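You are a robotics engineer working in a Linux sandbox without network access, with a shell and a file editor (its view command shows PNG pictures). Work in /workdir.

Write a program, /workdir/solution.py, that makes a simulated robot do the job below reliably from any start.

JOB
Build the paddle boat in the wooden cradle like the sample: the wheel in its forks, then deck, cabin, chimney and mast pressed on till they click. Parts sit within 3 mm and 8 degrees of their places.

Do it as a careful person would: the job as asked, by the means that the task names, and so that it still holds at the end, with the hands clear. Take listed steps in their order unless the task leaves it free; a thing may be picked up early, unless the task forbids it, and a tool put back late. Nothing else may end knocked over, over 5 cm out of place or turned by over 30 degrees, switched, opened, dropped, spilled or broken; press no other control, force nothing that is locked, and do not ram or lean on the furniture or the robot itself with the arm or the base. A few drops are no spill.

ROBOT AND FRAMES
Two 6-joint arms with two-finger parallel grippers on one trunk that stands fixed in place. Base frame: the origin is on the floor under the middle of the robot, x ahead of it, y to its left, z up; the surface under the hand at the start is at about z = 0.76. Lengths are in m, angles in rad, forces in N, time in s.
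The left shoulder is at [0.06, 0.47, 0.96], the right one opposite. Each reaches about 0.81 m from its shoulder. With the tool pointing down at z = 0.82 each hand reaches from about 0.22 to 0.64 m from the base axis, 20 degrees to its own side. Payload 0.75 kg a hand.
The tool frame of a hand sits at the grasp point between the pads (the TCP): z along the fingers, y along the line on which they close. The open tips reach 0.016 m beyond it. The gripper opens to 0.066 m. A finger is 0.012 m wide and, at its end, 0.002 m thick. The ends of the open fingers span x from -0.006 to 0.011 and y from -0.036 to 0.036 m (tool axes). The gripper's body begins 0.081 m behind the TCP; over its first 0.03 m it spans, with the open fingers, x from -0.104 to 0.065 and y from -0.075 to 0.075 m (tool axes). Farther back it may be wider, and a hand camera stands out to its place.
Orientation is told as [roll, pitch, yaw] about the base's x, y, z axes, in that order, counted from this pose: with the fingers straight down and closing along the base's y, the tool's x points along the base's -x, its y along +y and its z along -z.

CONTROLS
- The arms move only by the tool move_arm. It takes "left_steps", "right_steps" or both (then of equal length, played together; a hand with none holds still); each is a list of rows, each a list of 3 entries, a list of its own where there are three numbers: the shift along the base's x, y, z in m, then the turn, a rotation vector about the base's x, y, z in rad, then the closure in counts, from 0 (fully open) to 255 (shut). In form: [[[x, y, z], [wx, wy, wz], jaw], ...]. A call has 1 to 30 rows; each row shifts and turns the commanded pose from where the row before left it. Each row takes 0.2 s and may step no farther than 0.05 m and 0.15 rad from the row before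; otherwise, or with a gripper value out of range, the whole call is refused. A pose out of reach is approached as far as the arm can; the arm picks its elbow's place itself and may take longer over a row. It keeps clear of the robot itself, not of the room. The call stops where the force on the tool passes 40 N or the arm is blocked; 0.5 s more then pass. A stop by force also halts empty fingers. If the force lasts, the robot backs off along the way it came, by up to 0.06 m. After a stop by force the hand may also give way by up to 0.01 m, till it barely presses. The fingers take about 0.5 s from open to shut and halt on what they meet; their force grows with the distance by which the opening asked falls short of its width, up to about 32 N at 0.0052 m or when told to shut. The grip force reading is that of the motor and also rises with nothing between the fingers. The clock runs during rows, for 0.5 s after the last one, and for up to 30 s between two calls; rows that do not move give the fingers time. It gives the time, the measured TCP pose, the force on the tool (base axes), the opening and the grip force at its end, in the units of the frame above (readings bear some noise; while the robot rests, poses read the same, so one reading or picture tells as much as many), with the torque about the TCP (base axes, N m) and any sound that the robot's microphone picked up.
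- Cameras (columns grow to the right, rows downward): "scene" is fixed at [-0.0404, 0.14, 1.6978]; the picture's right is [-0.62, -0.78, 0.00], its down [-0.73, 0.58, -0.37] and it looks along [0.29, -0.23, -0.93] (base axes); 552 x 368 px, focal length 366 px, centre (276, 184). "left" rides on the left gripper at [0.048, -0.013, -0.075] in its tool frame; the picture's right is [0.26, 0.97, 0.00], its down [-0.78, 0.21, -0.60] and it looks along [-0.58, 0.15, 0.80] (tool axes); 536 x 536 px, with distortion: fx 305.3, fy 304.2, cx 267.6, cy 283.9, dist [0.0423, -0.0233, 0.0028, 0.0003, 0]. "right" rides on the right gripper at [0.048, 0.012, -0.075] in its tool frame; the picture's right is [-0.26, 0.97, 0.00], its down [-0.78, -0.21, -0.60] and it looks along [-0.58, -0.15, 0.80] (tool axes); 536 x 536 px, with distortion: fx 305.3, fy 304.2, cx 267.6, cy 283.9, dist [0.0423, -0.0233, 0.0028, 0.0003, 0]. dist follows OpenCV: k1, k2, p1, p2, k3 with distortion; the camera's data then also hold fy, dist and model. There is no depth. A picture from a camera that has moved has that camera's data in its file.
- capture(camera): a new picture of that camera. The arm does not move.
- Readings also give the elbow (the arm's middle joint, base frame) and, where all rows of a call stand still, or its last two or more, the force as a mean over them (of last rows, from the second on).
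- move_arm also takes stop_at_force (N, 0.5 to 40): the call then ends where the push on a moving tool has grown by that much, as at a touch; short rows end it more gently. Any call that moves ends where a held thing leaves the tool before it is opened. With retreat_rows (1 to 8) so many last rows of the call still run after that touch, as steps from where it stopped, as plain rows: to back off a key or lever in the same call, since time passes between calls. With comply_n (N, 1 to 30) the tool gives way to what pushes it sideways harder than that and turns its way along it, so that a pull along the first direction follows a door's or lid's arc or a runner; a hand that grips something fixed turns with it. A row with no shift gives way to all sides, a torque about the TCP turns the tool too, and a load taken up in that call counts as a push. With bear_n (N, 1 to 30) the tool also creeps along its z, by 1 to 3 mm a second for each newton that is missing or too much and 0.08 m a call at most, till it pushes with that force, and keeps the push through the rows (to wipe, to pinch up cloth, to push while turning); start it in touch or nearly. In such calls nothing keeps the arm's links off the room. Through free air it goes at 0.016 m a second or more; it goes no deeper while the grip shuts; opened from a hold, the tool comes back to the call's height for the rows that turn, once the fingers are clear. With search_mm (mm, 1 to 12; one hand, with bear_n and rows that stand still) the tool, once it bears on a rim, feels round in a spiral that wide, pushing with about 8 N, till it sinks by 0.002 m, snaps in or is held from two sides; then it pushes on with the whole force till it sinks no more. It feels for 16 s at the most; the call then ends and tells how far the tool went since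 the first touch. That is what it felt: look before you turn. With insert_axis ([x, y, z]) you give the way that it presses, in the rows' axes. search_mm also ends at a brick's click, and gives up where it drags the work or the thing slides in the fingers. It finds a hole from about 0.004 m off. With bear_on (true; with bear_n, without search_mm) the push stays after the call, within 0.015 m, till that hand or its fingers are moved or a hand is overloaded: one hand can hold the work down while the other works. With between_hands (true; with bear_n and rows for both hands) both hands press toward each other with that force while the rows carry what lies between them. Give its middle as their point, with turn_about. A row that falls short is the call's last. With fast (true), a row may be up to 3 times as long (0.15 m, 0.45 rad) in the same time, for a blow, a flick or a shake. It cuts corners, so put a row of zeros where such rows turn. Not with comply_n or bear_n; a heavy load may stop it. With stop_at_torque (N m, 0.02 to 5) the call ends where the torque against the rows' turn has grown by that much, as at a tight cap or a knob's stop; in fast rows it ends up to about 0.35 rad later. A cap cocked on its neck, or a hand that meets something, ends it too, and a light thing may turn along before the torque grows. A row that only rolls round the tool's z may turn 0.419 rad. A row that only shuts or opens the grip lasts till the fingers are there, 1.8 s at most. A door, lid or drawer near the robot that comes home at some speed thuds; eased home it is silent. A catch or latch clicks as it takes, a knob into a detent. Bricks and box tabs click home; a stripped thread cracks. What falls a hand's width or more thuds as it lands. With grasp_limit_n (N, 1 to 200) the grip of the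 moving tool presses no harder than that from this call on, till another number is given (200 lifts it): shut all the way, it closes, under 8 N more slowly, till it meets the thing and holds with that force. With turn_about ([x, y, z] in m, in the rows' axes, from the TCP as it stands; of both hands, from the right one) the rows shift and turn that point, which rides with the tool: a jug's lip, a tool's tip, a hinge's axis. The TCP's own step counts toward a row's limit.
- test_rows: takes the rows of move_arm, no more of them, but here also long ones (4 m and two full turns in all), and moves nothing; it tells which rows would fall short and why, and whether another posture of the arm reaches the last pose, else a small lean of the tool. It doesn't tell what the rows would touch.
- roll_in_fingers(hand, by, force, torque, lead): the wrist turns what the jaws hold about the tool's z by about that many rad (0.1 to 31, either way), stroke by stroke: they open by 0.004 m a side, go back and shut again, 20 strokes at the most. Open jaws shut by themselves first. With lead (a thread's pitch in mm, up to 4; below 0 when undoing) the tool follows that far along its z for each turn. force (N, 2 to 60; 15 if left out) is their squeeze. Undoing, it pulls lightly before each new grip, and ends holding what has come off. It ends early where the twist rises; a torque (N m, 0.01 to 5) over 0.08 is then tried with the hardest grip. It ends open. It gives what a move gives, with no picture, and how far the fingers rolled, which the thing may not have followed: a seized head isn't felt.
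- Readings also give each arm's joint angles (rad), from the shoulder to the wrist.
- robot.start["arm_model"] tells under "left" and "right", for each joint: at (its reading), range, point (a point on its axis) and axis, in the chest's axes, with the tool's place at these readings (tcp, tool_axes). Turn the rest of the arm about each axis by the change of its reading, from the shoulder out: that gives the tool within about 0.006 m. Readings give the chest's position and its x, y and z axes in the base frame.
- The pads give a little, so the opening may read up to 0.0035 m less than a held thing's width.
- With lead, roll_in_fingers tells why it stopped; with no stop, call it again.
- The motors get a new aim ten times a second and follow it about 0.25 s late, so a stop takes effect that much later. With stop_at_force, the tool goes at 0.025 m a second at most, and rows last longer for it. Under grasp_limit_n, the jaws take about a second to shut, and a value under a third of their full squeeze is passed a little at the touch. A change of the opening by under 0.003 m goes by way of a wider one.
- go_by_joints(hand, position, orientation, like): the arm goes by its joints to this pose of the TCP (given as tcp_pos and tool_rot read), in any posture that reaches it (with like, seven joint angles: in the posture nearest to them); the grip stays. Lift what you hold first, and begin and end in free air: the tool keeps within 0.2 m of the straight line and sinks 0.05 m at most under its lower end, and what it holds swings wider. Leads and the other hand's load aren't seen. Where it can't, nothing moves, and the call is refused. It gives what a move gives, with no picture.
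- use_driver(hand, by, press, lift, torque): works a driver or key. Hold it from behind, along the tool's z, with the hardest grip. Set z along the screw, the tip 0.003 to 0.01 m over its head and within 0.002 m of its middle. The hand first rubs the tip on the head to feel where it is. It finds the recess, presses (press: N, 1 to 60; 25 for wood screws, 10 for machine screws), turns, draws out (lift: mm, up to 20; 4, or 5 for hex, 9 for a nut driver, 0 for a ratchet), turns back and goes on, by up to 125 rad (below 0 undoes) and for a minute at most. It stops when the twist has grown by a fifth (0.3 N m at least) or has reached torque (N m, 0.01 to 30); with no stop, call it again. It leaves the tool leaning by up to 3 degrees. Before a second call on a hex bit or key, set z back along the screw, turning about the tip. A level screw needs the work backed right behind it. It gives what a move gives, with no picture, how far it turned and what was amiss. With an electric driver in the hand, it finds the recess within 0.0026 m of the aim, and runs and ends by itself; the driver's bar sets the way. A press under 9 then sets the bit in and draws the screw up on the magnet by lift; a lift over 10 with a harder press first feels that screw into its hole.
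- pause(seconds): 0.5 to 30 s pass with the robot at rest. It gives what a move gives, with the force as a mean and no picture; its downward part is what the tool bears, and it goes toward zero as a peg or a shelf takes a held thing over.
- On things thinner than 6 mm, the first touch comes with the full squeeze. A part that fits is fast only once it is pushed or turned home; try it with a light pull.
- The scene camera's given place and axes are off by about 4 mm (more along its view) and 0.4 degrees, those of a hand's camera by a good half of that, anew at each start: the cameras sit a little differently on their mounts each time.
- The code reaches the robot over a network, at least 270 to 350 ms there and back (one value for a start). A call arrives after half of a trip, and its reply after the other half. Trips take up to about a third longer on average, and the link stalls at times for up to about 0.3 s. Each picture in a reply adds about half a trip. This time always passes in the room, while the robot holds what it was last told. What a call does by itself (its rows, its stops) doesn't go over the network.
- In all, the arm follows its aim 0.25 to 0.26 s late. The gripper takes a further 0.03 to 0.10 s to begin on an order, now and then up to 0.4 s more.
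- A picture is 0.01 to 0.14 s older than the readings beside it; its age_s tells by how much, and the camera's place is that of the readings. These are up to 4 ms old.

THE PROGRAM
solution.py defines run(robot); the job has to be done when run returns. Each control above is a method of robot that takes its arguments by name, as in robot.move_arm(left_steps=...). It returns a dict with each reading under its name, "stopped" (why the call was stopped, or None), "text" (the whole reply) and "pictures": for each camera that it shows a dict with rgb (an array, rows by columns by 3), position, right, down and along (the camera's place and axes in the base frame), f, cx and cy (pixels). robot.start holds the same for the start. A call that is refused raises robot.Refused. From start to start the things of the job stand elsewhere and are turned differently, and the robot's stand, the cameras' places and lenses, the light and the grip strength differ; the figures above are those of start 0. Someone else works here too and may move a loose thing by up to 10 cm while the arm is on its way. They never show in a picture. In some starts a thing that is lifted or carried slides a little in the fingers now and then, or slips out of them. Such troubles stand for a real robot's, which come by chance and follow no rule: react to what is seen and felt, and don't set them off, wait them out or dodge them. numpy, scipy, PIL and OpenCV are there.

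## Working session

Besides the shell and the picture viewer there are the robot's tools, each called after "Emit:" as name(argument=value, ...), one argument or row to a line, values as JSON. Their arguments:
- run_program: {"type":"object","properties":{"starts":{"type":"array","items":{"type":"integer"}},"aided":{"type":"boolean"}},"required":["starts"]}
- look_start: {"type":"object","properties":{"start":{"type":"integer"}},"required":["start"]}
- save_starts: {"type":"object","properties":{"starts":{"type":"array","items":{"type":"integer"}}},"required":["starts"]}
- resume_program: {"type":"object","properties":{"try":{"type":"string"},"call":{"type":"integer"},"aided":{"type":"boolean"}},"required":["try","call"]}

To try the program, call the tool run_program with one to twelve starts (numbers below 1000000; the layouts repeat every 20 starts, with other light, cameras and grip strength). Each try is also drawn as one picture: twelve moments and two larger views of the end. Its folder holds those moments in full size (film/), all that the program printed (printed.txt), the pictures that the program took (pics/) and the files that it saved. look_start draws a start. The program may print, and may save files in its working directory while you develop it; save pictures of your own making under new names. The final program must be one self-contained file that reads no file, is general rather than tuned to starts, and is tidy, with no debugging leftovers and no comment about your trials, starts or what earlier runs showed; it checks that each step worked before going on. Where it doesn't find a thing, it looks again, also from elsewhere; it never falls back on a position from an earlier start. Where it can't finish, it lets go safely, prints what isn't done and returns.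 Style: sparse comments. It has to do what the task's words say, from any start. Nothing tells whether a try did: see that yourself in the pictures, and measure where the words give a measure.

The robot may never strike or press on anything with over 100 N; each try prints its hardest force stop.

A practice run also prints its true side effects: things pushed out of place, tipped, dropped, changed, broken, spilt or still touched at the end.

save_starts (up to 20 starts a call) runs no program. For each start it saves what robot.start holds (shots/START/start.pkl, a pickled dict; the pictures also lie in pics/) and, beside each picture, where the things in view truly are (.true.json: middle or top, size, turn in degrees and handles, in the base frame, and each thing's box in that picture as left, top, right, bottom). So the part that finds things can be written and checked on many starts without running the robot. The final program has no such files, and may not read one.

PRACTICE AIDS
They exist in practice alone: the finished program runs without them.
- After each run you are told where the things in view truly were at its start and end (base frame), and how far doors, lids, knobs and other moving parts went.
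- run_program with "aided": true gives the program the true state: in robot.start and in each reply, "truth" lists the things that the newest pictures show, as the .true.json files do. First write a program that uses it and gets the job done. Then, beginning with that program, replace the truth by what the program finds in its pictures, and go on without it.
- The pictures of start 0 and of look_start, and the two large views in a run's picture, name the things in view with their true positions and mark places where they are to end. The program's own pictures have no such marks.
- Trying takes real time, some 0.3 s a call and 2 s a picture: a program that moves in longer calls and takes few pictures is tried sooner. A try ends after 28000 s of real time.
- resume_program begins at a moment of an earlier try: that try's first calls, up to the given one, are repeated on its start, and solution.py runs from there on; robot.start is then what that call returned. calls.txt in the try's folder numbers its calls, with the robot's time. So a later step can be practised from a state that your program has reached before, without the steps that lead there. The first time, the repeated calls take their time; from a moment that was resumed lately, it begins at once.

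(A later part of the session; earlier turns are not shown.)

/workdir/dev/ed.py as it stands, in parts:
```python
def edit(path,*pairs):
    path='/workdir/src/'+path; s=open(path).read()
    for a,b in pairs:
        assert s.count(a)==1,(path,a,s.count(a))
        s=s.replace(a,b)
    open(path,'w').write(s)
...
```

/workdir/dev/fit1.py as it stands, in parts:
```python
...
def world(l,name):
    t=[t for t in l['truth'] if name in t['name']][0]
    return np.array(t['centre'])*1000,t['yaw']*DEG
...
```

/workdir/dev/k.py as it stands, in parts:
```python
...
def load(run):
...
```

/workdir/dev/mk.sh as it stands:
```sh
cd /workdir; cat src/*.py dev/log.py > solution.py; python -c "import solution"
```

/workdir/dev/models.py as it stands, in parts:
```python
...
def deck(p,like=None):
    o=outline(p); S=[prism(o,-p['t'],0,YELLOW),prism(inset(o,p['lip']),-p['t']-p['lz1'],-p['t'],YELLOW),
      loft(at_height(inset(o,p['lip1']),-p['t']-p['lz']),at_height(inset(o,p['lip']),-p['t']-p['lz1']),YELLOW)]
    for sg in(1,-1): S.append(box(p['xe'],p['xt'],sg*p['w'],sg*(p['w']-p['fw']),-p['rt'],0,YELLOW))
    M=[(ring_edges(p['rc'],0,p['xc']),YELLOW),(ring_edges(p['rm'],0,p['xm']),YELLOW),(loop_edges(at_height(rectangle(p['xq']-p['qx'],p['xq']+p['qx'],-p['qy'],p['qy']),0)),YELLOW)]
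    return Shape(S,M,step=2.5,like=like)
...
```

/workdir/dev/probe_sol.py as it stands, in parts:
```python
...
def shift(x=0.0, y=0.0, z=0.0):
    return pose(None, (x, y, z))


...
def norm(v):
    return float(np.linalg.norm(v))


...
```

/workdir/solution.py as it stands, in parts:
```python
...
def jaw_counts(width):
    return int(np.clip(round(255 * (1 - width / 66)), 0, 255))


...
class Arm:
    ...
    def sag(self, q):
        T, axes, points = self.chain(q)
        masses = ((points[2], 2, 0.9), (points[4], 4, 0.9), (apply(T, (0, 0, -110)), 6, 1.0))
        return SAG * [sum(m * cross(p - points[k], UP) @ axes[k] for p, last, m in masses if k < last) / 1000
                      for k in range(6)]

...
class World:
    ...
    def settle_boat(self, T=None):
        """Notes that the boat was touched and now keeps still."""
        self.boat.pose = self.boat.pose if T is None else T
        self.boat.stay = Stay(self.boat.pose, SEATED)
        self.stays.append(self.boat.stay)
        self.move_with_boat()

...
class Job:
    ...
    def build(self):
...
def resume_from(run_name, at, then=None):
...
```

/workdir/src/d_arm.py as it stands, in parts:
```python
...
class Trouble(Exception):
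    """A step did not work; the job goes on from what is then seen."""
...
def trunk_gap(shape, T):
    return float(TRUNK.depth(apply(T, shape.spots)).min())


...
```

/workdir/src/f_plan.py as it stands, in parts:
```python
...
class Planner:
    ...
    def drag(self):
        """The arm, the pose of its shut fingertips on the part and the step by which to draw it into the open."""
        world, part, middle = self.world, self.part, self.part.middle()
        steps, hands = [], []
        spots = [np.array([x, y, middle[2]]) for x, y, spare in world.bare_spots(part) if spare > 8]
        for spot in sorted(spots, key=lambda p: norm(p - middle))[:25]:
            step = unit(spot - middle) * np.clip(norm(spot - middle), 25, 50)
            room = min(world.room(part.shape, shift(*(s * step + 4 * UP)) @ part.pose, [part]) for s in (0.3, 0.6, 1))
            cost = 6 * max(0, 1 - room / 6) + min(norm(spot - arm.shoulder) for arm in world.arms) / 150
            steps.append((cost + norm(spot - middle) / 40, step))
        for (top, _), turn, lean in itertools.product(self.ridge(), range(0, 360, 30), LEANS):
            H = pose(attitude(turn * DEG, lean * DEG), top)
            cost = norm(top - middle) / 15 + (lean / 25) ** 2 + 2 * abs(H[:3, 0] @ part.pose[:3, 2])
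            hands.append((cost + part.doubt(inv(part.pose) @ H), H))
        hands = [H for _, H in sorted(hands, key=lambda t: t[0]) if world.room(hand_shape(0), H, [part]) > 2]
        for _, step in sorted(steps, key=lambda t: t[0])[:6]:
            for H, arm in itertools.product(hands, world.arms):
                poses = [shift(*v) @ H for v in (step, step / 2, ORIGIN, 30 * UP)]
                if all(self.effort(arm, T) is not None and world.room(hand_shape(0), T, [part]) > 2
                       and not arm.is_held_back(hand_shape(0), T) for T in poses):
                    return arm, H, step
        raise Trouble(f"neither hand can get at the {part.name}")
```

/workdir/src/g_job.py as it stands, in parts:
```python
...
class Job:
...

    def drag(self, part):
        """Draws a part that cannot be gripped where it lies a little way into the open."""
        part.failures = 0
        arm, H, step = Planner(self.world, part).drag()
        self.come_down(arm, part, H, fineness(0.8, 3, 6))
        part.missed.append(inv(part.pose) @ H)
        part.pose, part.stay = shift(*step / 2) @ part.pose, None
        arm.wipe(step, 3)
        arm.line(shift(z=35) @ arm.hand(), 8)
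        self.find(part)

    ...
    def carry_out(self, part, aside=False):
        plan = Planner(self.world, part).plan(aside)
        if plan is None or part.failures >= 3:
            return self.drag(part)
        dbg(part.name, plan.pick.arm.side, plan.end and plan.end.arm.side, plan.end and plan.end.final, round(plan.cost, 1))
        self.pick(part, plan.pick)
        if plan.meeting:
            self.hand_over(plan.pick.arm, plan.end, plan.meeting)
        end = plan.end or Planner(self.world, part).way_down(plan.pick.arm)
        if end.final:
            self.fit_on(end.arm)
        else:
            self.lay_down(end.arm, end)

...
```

```bash
cd /workdir; cat dev/log.py; cat dev/t23.py; cat dev/t22.py; cat dev/ed.py; diff -r keep/src048 src
```

```text
# ---- dev logging
import pickle as _pickle, time as _time, traceback as _tb
np.set_printoptions(precision=2, suppress=True, linewidth=200)
LOG = []
import io as _io
_DBG = _io.StringIO()
NOTES = []
def note(kind, **k):
    NOTES.append(dict(kind=kind, at=len(LOG), **k))
def dbg(*a):
    a = [x for x in a if x is not None]
    if a: print(f'[{len(LOG)}/{sum(l[0] == "capture" for l in LOG)}]', *[round(float(x), 2) if isinstance(x, (float, np.floating)) else x for x in a], file=_DBG, flush=True)
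def mmdeg(g): return np.round(g / [1, 1, 1, DEG, DEG, DEG], 1)
def dbg2(*a): pass
class Recorder:
    def __init__(self, robot):
        self._r, self.start, self.Refused = robot, robot.start, robot.Refused
    def __getattr__(self, name):
        def f(**k):
            try:
                r = getattr(self._r, name)(**k)
            except self.Refused as e:
                LOG.append((name, k, str(e))); raise
            LOG.append((name, k, {**r, 'pictures': {c: {a: b for a, b in p.items() if a != 'rgb'} for c, p in (r.get('pictures') or {}).items()}}))
            return r
        return f
_send = Arm.send
def _logged_send(self, aims, **o):
    q0, a0 = self.q, self.aim
    out = _send(self, aims, **o)
    note('send', side=self.side, q0=q0, aim0=a0, aims=aims, q=self.q, held=self.held and self.held.name, options=o)
    return out
Arm.send = _logged_send
_run = run
def run(robot):
    t = _time.time()
    try:
        rec = Recorder(robot); _run(rec)
    except BaseException:
        _tb.print_exc(file=__import__('sys').stdout)
    finally:
        if type(robot).__name__ != 'Replay':
            _pickle.dump(dict(start=rec.start, first=robot.start, log=LOG, notes=NOTES), open('log.pkl', 'wb'))
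        open('dbg.txt', 'w').write(_DBG.getvalue())
        print('calls', len(LOG), 'pictures', sum(l[0] == 'capture' for l in LOG), 'real', round(_time.time() - t), 'cpu', round(_time.process_time()))
_JOB = []
_ji = Job.__init__
def _job_init(self, robot):
    _ji(self, robot); _JOB.append(self)
Job.__init__ = _job_init
def _npic(): return sum(l[0] == 'capture' for l in LOG)
def _snapshot():
    W = _JOB[-1].world
    return dict(things={t.name: (t.pose, t.stay is not None, t.in_place) for t in W.things}, boat=W.boat and W.boat.pose,
                boat_parts=W.boat and W.boat.colours, table=W.table, uncluttered=W.uncluttered, feet=W.feet, snaps=W.link.snaps, pops=W.link.pops, pressed=_JOB[-1].pressed, skew=_JOB[-1].skew, adrift=W.adrift, clicked={t.name: t.clicked for t in W.things}, surveyed=_JOB[-1].surveyed,
                stays=[(st.pose, st.anchor, st.firm, [(a.side, q, se, w) for a, q, se, w in st.sights], next(('boat' if t is W.boat else t.name for t in W.things + [W.boat] if t and t.stay is st), None)) for st in W.stays],
                arms={a.side: dict(offsets=a.offsets, tool=a.tool, mount=a.mount, grip=a.grip, taken=a.taken, held=a.held and a.held.name, aim=a.aim, jaw=a.jaw) for a in W.arms})
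_pic = Link.picture
def _logged_picture(self, camera):
    note('state', n=_npic(), **_snapshot())
    p = _pic(self, camera); p['n'] = _npic() - 1
    return p
Link.picture = _logged_picture
_vi = View.__init__
def _view_init(self, p):
    _vi(self, p); self.n = p.get('n', -1)
View.__init__ = _view_init
_fi = Fit.__init__
def _name(shape):
    W = _JOB[-1].world
    return 'boat' if W.boat and W.boat.shape is shape else next((t.name for t in W.things if t.shape is shape), None)
def _fit_init(self, views, shape, T, firm, reaches=(8, 5, 3, 2), others=()):
    _fi(self, views, shape, T, firm, reaches, others)
    note('fit', caller=__import__('sys')._getframe(1).f_code.co_name, name=_name(shape), views=[(v.n, v.pose) for v in views], start=T, firm=firm,
         reaches=reaches, others=[(_name(s), S) for s, S in others], pose=self.pose, share=self.share, count=self.count, inner=self.inner,
         boat_parts=_JOB[-1].world.boat and _JOB[-1].world.boat.colours)
Fit.__init__ = _fit_init
_tr = Trouble.__init__
def _trouble_init(self, *a):
    _tr(self, *a)
    dbg('!!', *a)
    if _JOB: note('trouble', why=a, n=_npic(), stack=_tb.format_stack(limit=6), **_snapshot())
Trouble.__init__ = _trouble_init
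_step = Job.step
def _logged_step(self):
    note('step', n=_npic(), **_snapshot())
    return _step(self)
Job.step = _logged_step
def revive(job, s):
    W = job.world; W.table = s['table']; W.uncluttered = s.get('uncluttered', np.full(s['table'].shape, 30.)); W.feet = s['feet']; W.link.snaps = s.get('snaps', s.get('latched')); W.link.pops = s.get('pops', 0); job.pressed = s.get('pressed'); job.skew = s.get('skew', 0.0); job.surveyed = s['surveyed']
    for t in W.things: t.pose, _, t.in_place = s['things'][t.name]; t.clicked = s.get('clicked', {}).get(t.name, t.in_place)
    if s['boat'] is not None: W.grow_boat(s['boat']); W.boat.in_place = not s.get('adrift')
    W.stays = []
    for P, A, firm, sights, name in s['stays']:
        st = Stay(A, firm); st.pose = P; st.sights = [(W.arms[a == 'right'], q, se, w) for a, q, se, w in sights]; W.stays.append(st)
        for t in W.things + [W.boat]:
            if t and ('boat' if t is W.boat else t.name) == name: t.stay = st
    for a in W.arms:
        for k, v in s['arms'][a.side].items(): setattr(a, k, v)
        a.held = next((p for p in W.parts if p.name == a.held), None)
def resume_from(run_name, at, then=None):
    def _run2(robot):
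        L = _pickle.load(open('/workdir/runs/' + run_name + '/log.pkl', 'rb'))
        now, robot.start = robot.start, L['start']
        job = Job(robot); job.link.reading = now
        revive(job, next(x for x in L['notes'] if x['kind'] in ('step', 'state') and x['at'] == at))
        (then or Job.build)(job)
    globals()['_run'] = _run2
from t6 import *
n=int(sys.argv[1]); W=true_world(n); p=getattr(W,sys.argv[2]); 
print('orig',np.round(p.middle()),np.round(p.pose[2,:3],2))
for q in W.parts[1:]:
    if q.pose is not None and W.on_cradle(q):
        pl=Planner(W,q).plan(True); q.pose=pl.end.pose
for q in W.parts:
    if q is p: break
    q.pose=W.home(q); q.in_place=True
for xy in eval(sys.argv[3]):
    p.pose=p.resting(p.pose[:3,:3],*xy,TABLE); P=Planner(W,p)
    picks=P.ways(p.pose,p.grips); ok=[w for w in picks if P.has_room(w)]
    pin=P.pinches(); okp=sorted([w for w in pin if P.has_room(w)],key=lambda w:w.cost)
    print(xy,'picks',len(picks),'with room',len(ok),[(say(w),round(w.cost,1)) for w in ok[:4]],'pinches',len(pin),len(okp))
    for w in okp[:3]: print('   ',say(w),round(w.cost,1),'at',np.round(w.grip.pose[:3,3]),'closing',np.round(w.grip.pose[:3,1],2),'width',w.grip.width)
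    pl=P.plan(); print('   plan',pl and (say(pl.pick),pl.end and say(pl.end),round(pl.cost,1)))
    try: arm,H,step=P.drag(); print('   drag',arm.side,np.round(H[:3,3]),np.round(H[:3,2],2),np.round(step))
    except Trouble as e: print('  ',e)
"""random displacements: is there always a way to get at the part?"""
from t6 import *
rng=np.random.default_rng(int(sys.argv[2]))
for n in eval(sys.argv[1]):
    W=true_world(n); out=[]; t0=time.time()
    edge_x=W.cradle.pose[0,3]-127; edge_y=W.cradle.pose[1,3]-335
    for p in W.parts[1:]:
        if p.pose is not None and W.on_cradle(p):
            pl=Planner(W,p).plan(True)
            if pl and pl.end: p.pose=pl.end.pose
    for p in W.parts:
        if p.pose is None: continue
        P0=p.pose; k=0
        while k<int(sys.argv[3]):
            a=rng.uniform(0,2*np.pi); d=rng.uniform(40,100); m=p.middle(P0)
            T=p.resting(rot_z(rng.uniform(-.3,.3))@P0[:3,:3],m[0]+d*np.cos(a),m[1]+d*np.sin(a),TABLE)
            C=apply(T,p.shape.corners)
            if C[:,0].min()<edge_x or C[:,1].min()<edge_y or W.room(p.shape,T,[p])<3: continue
            s=np.array([W.cradle.pose[0,3]+230,W.cradle.pose[1,3]-215])
            if (np.abs(C[:,:2]-s)<(112,85)).all(1).any(): continue
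            k+=1; p.pose=T; steps=[]
            for r in range(5):
                try:
                    pl=Planner(W,p).plan()
                    if pl is None:
                        arm,H,step=Planner(W,p).drag(); p.pose=shift(*step)@p.pose; steps.append('drag'); continue
                except Trouble as e: steps.append('FAIL'); break
                if pl.end is None: steps.append('pinch'); break
                steps.append('fit' if pl.end.final else 'relay'); p.pose=pl.end.pose
                if pl.end.final: break
            if steps not in (['fit'],['relay','fit']): out.append(f"{p.name} {np.round(p.middle(T)[:2])} {'>'.join(steps)}")
        p.pose=W.home(p); p.in_place=True
    print(n,np.round(W.cradle.pose[:2,3]),'; '.join(out),f'{time.time()-t0:.0f}s',flush=True)
def edit(path,*pairs):
    path='/workdir/src/'+path; s=open(path).read()
    for a,b in pairs:
        assert s.count(a)==1,(path,a,s.count(a))
        s=s.replace(a,b)
    open(path,'w').write(s)
def between(path,a,b,new):
    path='/workdir/src/'+path; s=open(path).read(); i=s.index(a); j=s.index(b,i) if b else len(s)
    open(path,'w').write(s[:i]+new+s[j:])
diff -r keep/src048/b_parts.py src/b_parts.py
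198c198
<         self.missed = []
---
>         self.missed, self.failures = [], 0
201a202,205
> 
>     def note_miss(self, held):
>         self.missed.append(held)
>         self.failures += 1
diff -r keep/src048/d_arm.py src/d_arm.py
14a15,17
> # The robot's own trunk: the slab that the arms stand on, and their feet.
> TRUNK = Shape([box(-200, 184, -650, 650, 700, 837, BLACK)]
>               + [cylinder(90, 837, 1000, BLACK).moved(shift(60, y)) for y in (470, -470)], step=50)
46a50,53
> def trunk_gap(shape, T):
>     return float(TRUNK.depth(apply(T, shape.spots)).min())
> 
> 
141a149,152
> 
>     def is_held_back(self, shape, H):
>         """Whether the robot, which goes by its readings, would keep the hand from H to clear its trunk."""
>         return trunk_gap(shape, self.chain(self.reach(H))[0] @ TIPS) < -2
diff -r keep/src048/e_world.py src/e_world.py
390,391c390,391
<         """The gap between a shape at T and the things on the table."""
<         return min([distance(shape, T, t.shape, t.pose) for t in self.placed(but)], default=30.0)
---
>         """The gap between a shape at T and the things on the table or the robot's trunk."""
>         return min([max(trunk_gap(shape, T), 0)] + [distance(shape, T, t.shape, t.pose) for t in self.placed(but)])
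435c435
<             spare = self.table[tuple((((x, y) - WORK_AREA[0]) / CELL).astype(int))]
---
>             spare = min(self.least_on(self.table, np.array([[x, y]])), TRUNK.depth([(x, y, TABLE)])[0] - 35)
521c521
<         screens.append((hand_shape(round(other.width)), inv(other.hand()), 0))
---
>         screens += [(hand_shape(round(other.width)), inv(other.hand()), 0), (TRUNK, np.eye(4), -8)]
diff -r keep/src048/f_plan.py src/f_plan.py
74c74
<                 if room > 0.8 and cost < best:
---
>                 if room > 0.8 and cost < best and not way.arm.is_held_back(hand, way.hand):
268c268,269
<                 if all(self.effort(arm, T) is not None and world.room(hand_shape(0), T, [part]) > 2 for T in poses):
---
>                 if all(self.effort(arm, T) is not None and world.room(hand_shape(0), T, [part]) > 2
>                        and not arm.is_held_back(hand_shape(0), T) for T in poses):
diff -r keep/src048/g_job.py src/g_job.py
127c127
<             part.missed.append(way.grip.pose)
---
>             part.note_miss(way.grip.pose)
151c151
<             part.missed.append(way.grip.pose)
---
>             part.note_miss(way.grip.pose)
158c158
<         part.clicked = False
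---
>         part.clicked, part.failures = False, 0
239a240
>         part.failures = 0
500c501
<         if plan is None:
---
>         if plan is None or part.failures >= 3:
```

```bash
cd /workdir/dev; cat > e1.py <<'EOF'
from ed import *
edit('f_plan.py',
('''        """The arm, the pose of its shut fingertips on the part and the step by which to draw it into the open."""
''','''        """The arm, the pose of its shut fingertips on the part and the step that draws it into the open, or None."""
'''),
('''            cost = 6 * max(0, 1 - room / 6) + min(norm(spot - arm.shoulder) for arm in world.arms) / 150
''','''            cost = 6 * max(0, 1 - room / 6) + min(norm(spot - arm.shoulder) for arm in world.arms) / 150
            cost += 3 * max(0, 1 - trunk_gap(part.shape, shift(*step) @ part.pose) / 60)
'''),
('''                    return arm, H, step
        raise Trouble(f"neither hand can get at the {part.name}")
''','''                    return arm, H, step
        return None
'''))
edit('g_job.py',
('''    def drag(self, part):
        """Draws a part that cannot be gripped where it lies a little way into the open."""
        part.failures = 0
        arm, H, step = Planner(self.world, part).drag()
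''','''    def drag(self, part, arm, H, step):
        """Draws a part that cannot be gripped where it lies a little way into the open."""
        part.failures = 0
'''),
('''        plan = Planner(self.world, part).plan(aside)
        if plan is None or part.failures >= 3:
            return self.drag(part)
''','''        planner = Planner(self.world, part)
        plan = planner.plan(aside)
        if plan is None or part.failures >= 3 or (plan.end is None and trunk_gap(part.shape, part.pose) < 40):
            stroke = planner.drag()
            if stroke:
                return self.drag(part, *stroke)
        if plan is None:
            raise Trouble(f"neither hand can get at the {part.name}")
'''))
EOF
python e1.py; sh mk.sh; sed -i 's/^    try: arm,H,step=P.drag(); print(\(.*\))$/    s=P.drag()\n    if s: arm,H,step=s; print(\1)/; /except Trouble as e: print(.  .,e)/d' t23.py; tail -4 t23.py; cat ../runs/048_start5009/printed.txt | head -40; ls ../runs/048_start5009; python t23.py 9 deck "[(226,-285),(235,-285),(250,-285),(226,-250)]"
```

```text
    for w in okp[:3]: print('   ',say(w),round(w.cost,1),'at',np.round(w.grip.pose[:3,3]),'closing',np.round(w.grip.pose[:3,1],2),'width',w.grip.width)
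    pl=P.plan(); print('   plan',pl and (say(pl.pick),pl.end and say(pl.end),round(pl.cost,1)))
    s=P.drag()
    if s: arm,H,step=s; print('   drag',arm.side,np.round(H[:3,3]),np.round(H[:3,2],2),np.round(step))
the deck is not where it was
something keeps the fingers from the deck
something keeps the fingers from the deck
the arm was stopped: stopped in row 12 (right hand): the force on the tool passed its limit at 47 N (the readings are from after the stop) (hand on the robot's body); the commanded pose is now the measured one
something keeps the fingers from the deck
something keeps the fingers from the deck
the arm was stopped: stopped in row 14 (right hand): the force on the tool passed its limit at 41 N (the readings are from after the stop) (hand on the robot's body); the commanded pose is now the measured one
the arm was stopped: stopped in row 12 (right hand): the force on the tool passed its limit at 42 N (the readings are from after the stop) (hand on the robot's body); the commanded pose is now the measured one
something keeps the fingers from the deck
the arm was stopped: stopped in row 12 (right hand): the force on the tool passed its limit at 42 N (the readings are from after the stop) (hand on the robot's body); the commanded pose is now the measured one
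something keeps the fingers from the deck
the deck is not where it was
the deck is not where it was
something keeps the fingers from the deck
the deck is not where it was
something keeps the fingers from the deck
something keeps the fingers from the deck
something keeps the fingers from the deck
something keeps the fingers from the deck
something keeps the fingers from the deck
something keeps the fingers from the deck
Not fitted: deck, cabin, chimney, mast
calls.txt
film
film.png
pics
printed.txt
solution.py
orig [ 265. -251.  766.] [0. 0. 1.]
(226, -285) picks 31 with room 0 [] pinches 59 6
    r36/2.5 6.7 at [63.  7. -9.] closing [-0.5   0.87  0.  ] width 36.0
    r36/2.5 7.3 at [50.  6. -9.] closing [-0.5   0.87  0.  ] width 52.0
    r20/2.6 7.3 at [ 63.   7. -10.] closing [-0.5   0.87  0.  ] width 35.0
   plan ('r36/2.5', None, np.float64(6.7))
   drag right [ 226. -285.  773.] [ 0.  0. -1.] [ 44. -10.   0.]
(235, -285) picks 38 with room 0 [] pinches 67 11
    r20/2.6 5.7 at [ 63.   7. -10.] closing [-0.5   0.87  0.  ] width 35.0
    r20/2.6 6.1 at [ 63.   7. -10.] closing [ 0.5  -0.87  0.  ] width 35.0
    r36/2.5 6.2 at [50.  6. -9.] closing [-0.5   0.87  0.  ] width 52.0
   plan ('r20/2.6', None, np.float64(5.7))
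   drag right [ 235. -285.  773.] [ 0.  0. -1.] [ 35. -10.   0.]
(250, -285) picks 44 with room 38 [('r0/2.4', np.float64(0.5)), ('r10/2.3', np.float64(0.2)), ('r20/2.2', np.float64(0.6)), ('r10/2.5', np.float64(0.9))] pinches 67 52
    r20/2.6 4.2 at [ 27.   0. -10.] closing [-0.17  0.98  0.  ] width 55.0
    r20/2.6 4.3 at [ 27.   0. -10.] closing [ 0.17 -0.98  0.  ] width 55.0
    r0/2.5 4.9 at [ 40.   2. -11.] closing [ 0.17 -0.98  0.  ] width 53.0
   plan ('r0/2.4', 'r0/1.3', np.float64(0.5))
   drag right [ 250. -285.  773.] [ 0.  0. -1.] [ 22. -11.   0.]
(226, -250) picks 35 with room 0 [] pinches 61 6
    r36/2.5 6.7 at [63.  7. -9.] closing [-0.5   0.87  0.  ] width 36.0
    r36/2.5 7.3 at [50.  6. -9.] closing [-0.5   0.87  0.  ] width 52.0
    r20/2.6 7.4 at [ 63.   7. -10.] closing [-0.5   0.87  0.  ] width 35.0
   plan ('r36/2.5', None, np.float64(6.7))
   drag right [ 226. -250.  773.] [ 0.  0. -1.] [44.  5.  0.]
```

```bash
cd /workdir; sed -n 125,150p runs/048_start5009/calls.txt | cut -c1-200; grep -n "deck" runs/049_start5009/dbg.txt | head; ls runs | tail -20
```

```text
125 310.6 s capture
126 316.3 s move_arm
127 316.7 s capture
128 321.8 s move_arm
129 324.6 s move_arm
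130 325.0 s capture
131 328.8 s move_arm
132 329.1 s capture
133 333.2 s move_arm
134 333.6 s capture
135 335.7 s move_arm
136 336.1 s capture
137 340.5 s move_arm
138 340.8 s capture
139 344.8 s move_arm
140 345.2 s capture
141 348.6 s move_arm
142 349.0 s capture
143 354.8 s move_arm
144 355.2 s capture
145 358.5 s move_arm
146 358.9 s capture
147 362.4 s move_arm
148 362.8 s capture
149 366.6 s move_arm
150 367.0 s capture
23:[133/48] deck right right True 0.1
30:[162/56]   deck sits [ 0.  -0.  -0.  -0.1  0.   0. ] 0.9 snaps 1 pops 0
81:[342/104]   review deck 0.73 338
044_start4229
045_start4156
046_start4156
047_start4156
048_start5000
048_start5001
048_start5002
048_start5003
048_start5004
048_start5005
048_start5006
048_start5007
048_start5008
048_start5009
049_start5001
049_start5003
049_start5008
049_start5009
050_start5009
051_start5009
```

```bash
cd /workdir; tail -40 runs/051_start5009/solution.py; sed -n 10,30p runs/049_start5009/dbg.txt | cut -c1-160; python - <<'EOF'
import pickle
L=pickle.load(open('runs/049_start5009/log.pkl','rb'))
for x in L['notes']:
    if x['kind']=='step': print(x['at'],x['n'],[k for k,v in x['things'].items() if v[2]])
EOF
ls runs/048_start5009/pics | sed -n 35,60p
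```

```text
        a.held = next((p for p in W.parts if p.name == a.held), None)
def resume_from(run_name, at, then=None):
    def _run2(robot):
        L = _pickle.load(open('/workdir/runs/' + run_name + '/log.pkl', 'rb'))
        now, robot.start = robot.start, L['start']
        job = Job(robot); job.link.reading = now
        revive(job, next(x for x in L['notes'] if x['kind'] in ('step', 'state') and x['at'] == at))
        (then or Job.build)(job)
    globals()['_run'] = _run2

def _probe(robot):
    L = _pickle.load(open('/workdir/runs/049_start5009/log.pkl', 'rb'))
    now, robot.start = robot.start, L['start']
    job = Job(robot); job.link.reading = now; world = job.world
    for a in job.arms: a.aim = a.q
    for arm in job.arms[::-1]:
        world.park(arm)
    arm = job.arms[1]
    def ask(H):
        T = H @ inv(arm.tool); here = arm.chain(arm.aim)[0]
        step = gap(T, here)
        r = robot.test_rows(right_steps=[[(step[:3] / 1000).tolist(), step[3:].tolist(), arm.jaw]])
        return r
    first = True
    for name, R, jaw in (("close x", attitude(np.pi / 2), 66), ("close y cam far", attitude(np.pi), 0), ("close y cam near", attitude(0), 0), ("close x shut", attitude(np.pi / 2), 0)):
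        H = pose(R, (310, -250, 900))
        if arm.solve(H) is None: print(name, 'unreachable'); continue
        world.travel(arm, H, jaw)
        for z in (765, 800, 830):
            out = []
            for x in range(280, 190, -5):
                H = pose(R, (x, -250, z))
                r = ask(H)
                if first: print({k: v for k, v in r.items()}); first = False
                plate = Shape([box(-200, 181, -700, 700, 771, 835, BLACK)], step=8)
                t = r['text']
                out.append((x, round(distance(hand_shape(jaw), H, plate, np.eye(4)), 1), t[:150]))
                if 'short' in t and 'no row' not in t.lower() and 'none' not in t.lower() and len(out) > 1 and out[-1][2] != out[0][2]: break
            print(name, z, out[0], out[-2][:2], out[-1])
_run = _probe
[82/30]   seen [-1.3  3.   3.   0.6  0.7 -0. ]
[89/33]   watched [ 0.  -0.2 -0.6  0.4  0.1  0. ] 0.97
[89/33]   look 3.44
[92/35]   watched [-0.  -0.   0.2  0.1 -0.1  0.1] 0.96
[92/35]   look 1.28
[93/35]   down [-0.1  0.5  0.4] [-1.4, 4.2, 3.1] 4
[99/37]   hull sits [ 0.4  0.3  0.1 -0.7  0.1 -0.2] 0.88 snaps 0 pops 0
[103/39] wheel left left True 0.1
[110/41]   at grip 0 [-0.2 -0.4 -0.1 -0.2  0.2  0.1]
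[115/43]   look 5.17
[122/44]   look 1.31
[123/44]   down [-0.9  0.4 -0.9] [-5.5, 7.8, 3.2] 4
[128/46]   wheel sits [  -1.2   -0.1    0.2  135.5 -117.8    0.6] 0.8 snaps 0 pops 0
[133/48] deck right right True 0.1
[144/50]   at grip 0 [ 0.2  1.3 -0.1 -0.3 -0.2 -0.3]
[151/53]   look 7.24
[156/54]   look 1.27
[157/54]   heard snap
[157/54]   down [1.  0.3 0.9] [-6.5, -10.3, 5.7] 4
[162/56]   seat [-0.2  0.1  0.2 -0.8  0.   0.4] 0.85 661
[162/56]   deck sits [ 0.  -0.  -0.  -0.1  0.   0. ] 0.9 snaps 1 pops 0
0 0 []
56 21 []
99 37 ['hull']
128 46 ['hull', 'wheel']
162 56 ['hull', 'wheel', 'deck']
203 66 ['hull', 'wheel', 'deck', 'cabin']
294 87 ['hull', 'wheel', 'deck', 'cabin', 'chimney']
337 102 ['hull', 'wheel', 'deck', 'cabin', 'chimney', 'mast']
045_left.json
045_left.png
049_right.json
049_right.png
052_right.json
052_right.png
055_right.json
055_right.png
057_right.json
057_right.png
064_right.json
064_right.png
066_right.json
066_right.png
076_left.json
076_left.png
078_left.json
078_left.png
081_left.json
081_left.png
083_left.json
083_left.png
090_left.json
090_left.png
092_left.json
092_left.png
```

```bash
cd /workdir; sh dev/mk.sh; cat >> solution.py <<'EOF'

def _then(job):
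    for a in job.arms: a.aim = a.q + a.sag(a.q); a.jaw = jaw_counts(a.width)
    job.world.deck.stay = None
    job.world.settle_boat()
    job.build()
resume_from('049_start5009', 128, _then)
EOF
python -c "import solution"
```

```text
(no output)
```

Emit:
resume_program(
  try="048_start5009",
  call=138,
)

```text
start 5009: the program ran to its end; ended at 856 s after 233 calls; force stops 0; side effects: none; picture: runs/052_start5009/film.png
truly, at the start (base frame, m): red hull middle [0.374, 0.258, 0.774], turned 154.0 degrees; green paddle wheel middle [0.353, 0.109, 0.779], turned -86.0 degrees; yellow deck middle [0.265, -0.251, 0.766], turned -90.0 degrees; blue cabin middle [0.391, -0.205, 0.778], turned 46.0 degrees; orange chimney middle [0.342, -0.154, 0.769], turned -140.0 degrees; purple mast middle [0.322, -0.081, 0.774], turned 162.0 degrees; glued sample boat middle [0.452, 0.026, 0.817], turned -90.0 degrees; marker pen middle [0.505, 0.05, 0.769], turned -78.0 degrees; olive towel middle [0.645, 0.149, 0.781]; kitchen scale middle [0.555, -0.25, 0.769], turned -90.0 degrees; sealer timer middle [0.677, -0.167, 0.79], turned to -51.4 degrees (shut -120.0, open 120.0)
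truly, at the end (base frame, m): red hull middle [0.324, -0.035, 0.784], turned -90.0 degrees; green paddle wheel middle [0.324, 0.028, 0.791], turned -90.0 degrees; yellow deck middle [0.324, -0.035, 0.798], turned -90.0 degrees; blue cabin middle [0.324, -0.045, 0.816], turned 90.0 degrees; orange chimney middle [0.324, -0.009, 0.82], turned 45.0 degrees; purple mast middle [0.325, -0.073, 0.831], turned 90.0 degrees; kitchen scale tare button middle [0.469, -0.305, 0.779], slid to -0.0 (shut 0.0, open 0.002); kitchen scale middle [0.555, -0.25, 0.769], turned -90.0 degrees
truly, parts that move: sealer timer turns from -120 (shut) to 120 (open) degrees: -51.4 at the start, -51.4 to -51.4 on the way, -51.4 at the end; sealer arm turns from -20 (shut) to 0 (open) degrees: -20 at the start, -20 to -20 on the way, -20 at the end; second stock drawer slides from 0 (shut) to 475 (open) mm: 0 at the start, 0 to 0 on the way, 0 at the end; kitchen scale tare button slides from 0 (shut) to 2 (open) mm: -0 at the start, -0 to -0 on the way, -0 at the end
The boat is built.
calls 233 pictures 63 real 498 cpu 56
```

```bash
cd /workdir; cut -c1-170 runs/052_start5009/dbg.txt | head -40; cat runs/052_start5009/printed.txt
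```

```text
[10/2]   fingertips on deck [ 1.2 -0.4  1.4] 9.1
[20/6] deck right right True 0.2
[28/8]   at grip 0 [-0.8  0.1 -0.6 -0.4  0.2  0.1]
[35/11]   look 8.87
[40/12]   look 1.0
[41/12]   heard snap
[41/12]   down [-0.5  1.5  1.5] [-4.7, -9.6, 5.9] 4
[46/14]   seat [-1.  -1.   0.3 -0.8  0.1  0.1] 0.87 622
[46/14]   deck sits [-0.  -0.   0.  -0.1 -0.   0. ] 0.9 snaps 1 pops 0
[50/16] cabin right right True 0.1
[57/18]   at grip 0 [-1.   1.3  0.7 -0.3 -0.1 -0.4]
[62/20]   look 4.23
[69/21]   look 1.81
[79/22]   look 1.54
[81/23]   look 0.71
[82/23]   down [ 0.5 -0.3 -0. ] [-1.6, -1.9, 3.4] 4
[83/23]   down [ 0.3 -0.5 -0.2] [-2.2, -1.8, 2.2] 8
[84/23]   heard snap
[84/23]   down [ 0.6 -0.5 -1. ] [-4.2, -6.0, 1.3] 12
[89/25]   seat [ 0.4 -0.9  0.4 -0.4 -0.2  0.3] 0.86 719
[89/25]   cabin sits [-0.1  0.6 -0.3  1.8  0.3 -0. ] 0.87 snaps 2 pops 0
[93/27] chimney right left True 11.7
[103/29]   at grip 0 [ 1.5  1.7  4.5  1.  -0.1 -0.1]
[111/32]   other hand sees [ 1.9 -0.6  0.1  0.7 -0.6  0.6] 0.94 120
[111/32]   depth 0.92 [-0. -0. -0.]
[113/33]   other hand sees [ 0.2  0.1 -0.1 -0.2  0.  -0.2] 0.87 109
[113/33]   depth 0.93 [-0. -0. -0.]
[114/33]   taker at [-0.9  0.  -1.1  0.1  0.  -0.1]
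[124/36]   watched [-1.6 -0.4 -0.4  0.7 -1.1 -0.6] 0.88
[124/36]   look 14.93
[127/38]   watched [-0.1 -0.   0.   0.  -0.2 -0.1] 0.93
[127/38]   look 0.5
[128/38]   down [-0.7  0.   1.3] [-5.7, 6.5, 4.6] 4
[129/38]   heard snap
[129/38]   down [-0.3  0.6  0.4] [3.6, -5.7, 1.1] 8
[136/40]   seat [-0.8 -0.1  0.2  0.1  0.2  0.3] 0.77 828
[136/40]   chimney sits [ 0.2 -0.3  0.1 -0.9 -0.1  0.2] 0.84 snaps 3 pops 0
[141/42] mast right left True 7.6
[148/44]   at grip 0 [ 0.4  0.1  0.4 -0.3  0.  -0. ]
[153/46]   slid [ 0.2  0.1 -1.9 -2.6  6.1  1.4] 0.82
The boat is built.
calls 233 pictures 63 real 498 cpu 56
```

View /workdir/runs/052_start5009/film.png

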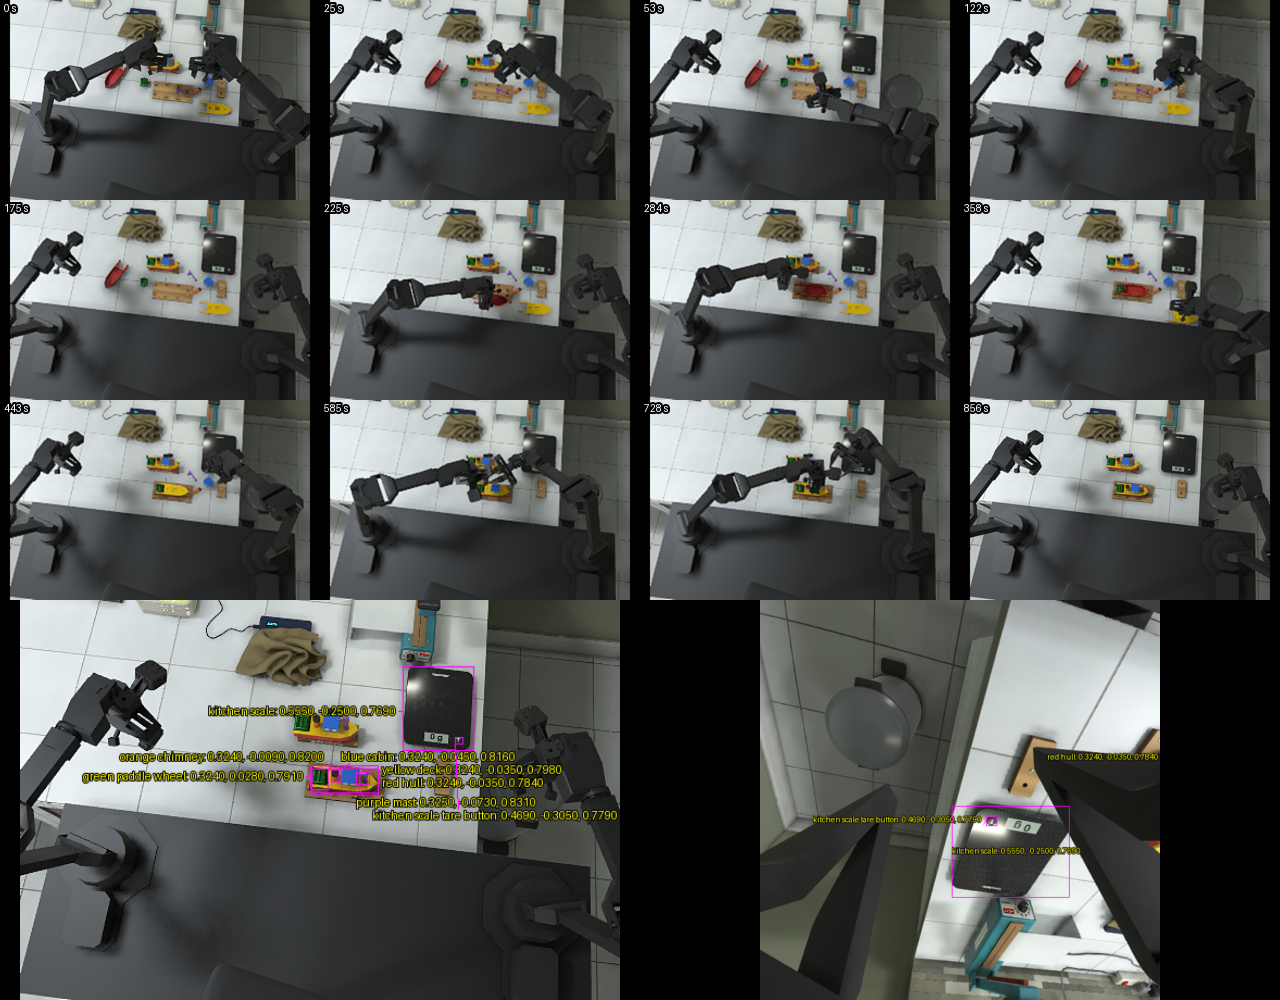

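```bash
cd /workdir; sh dev/mk.sh; rm -rf keep/src052; cp -r src keep/src052
```

```text
(no output)
```

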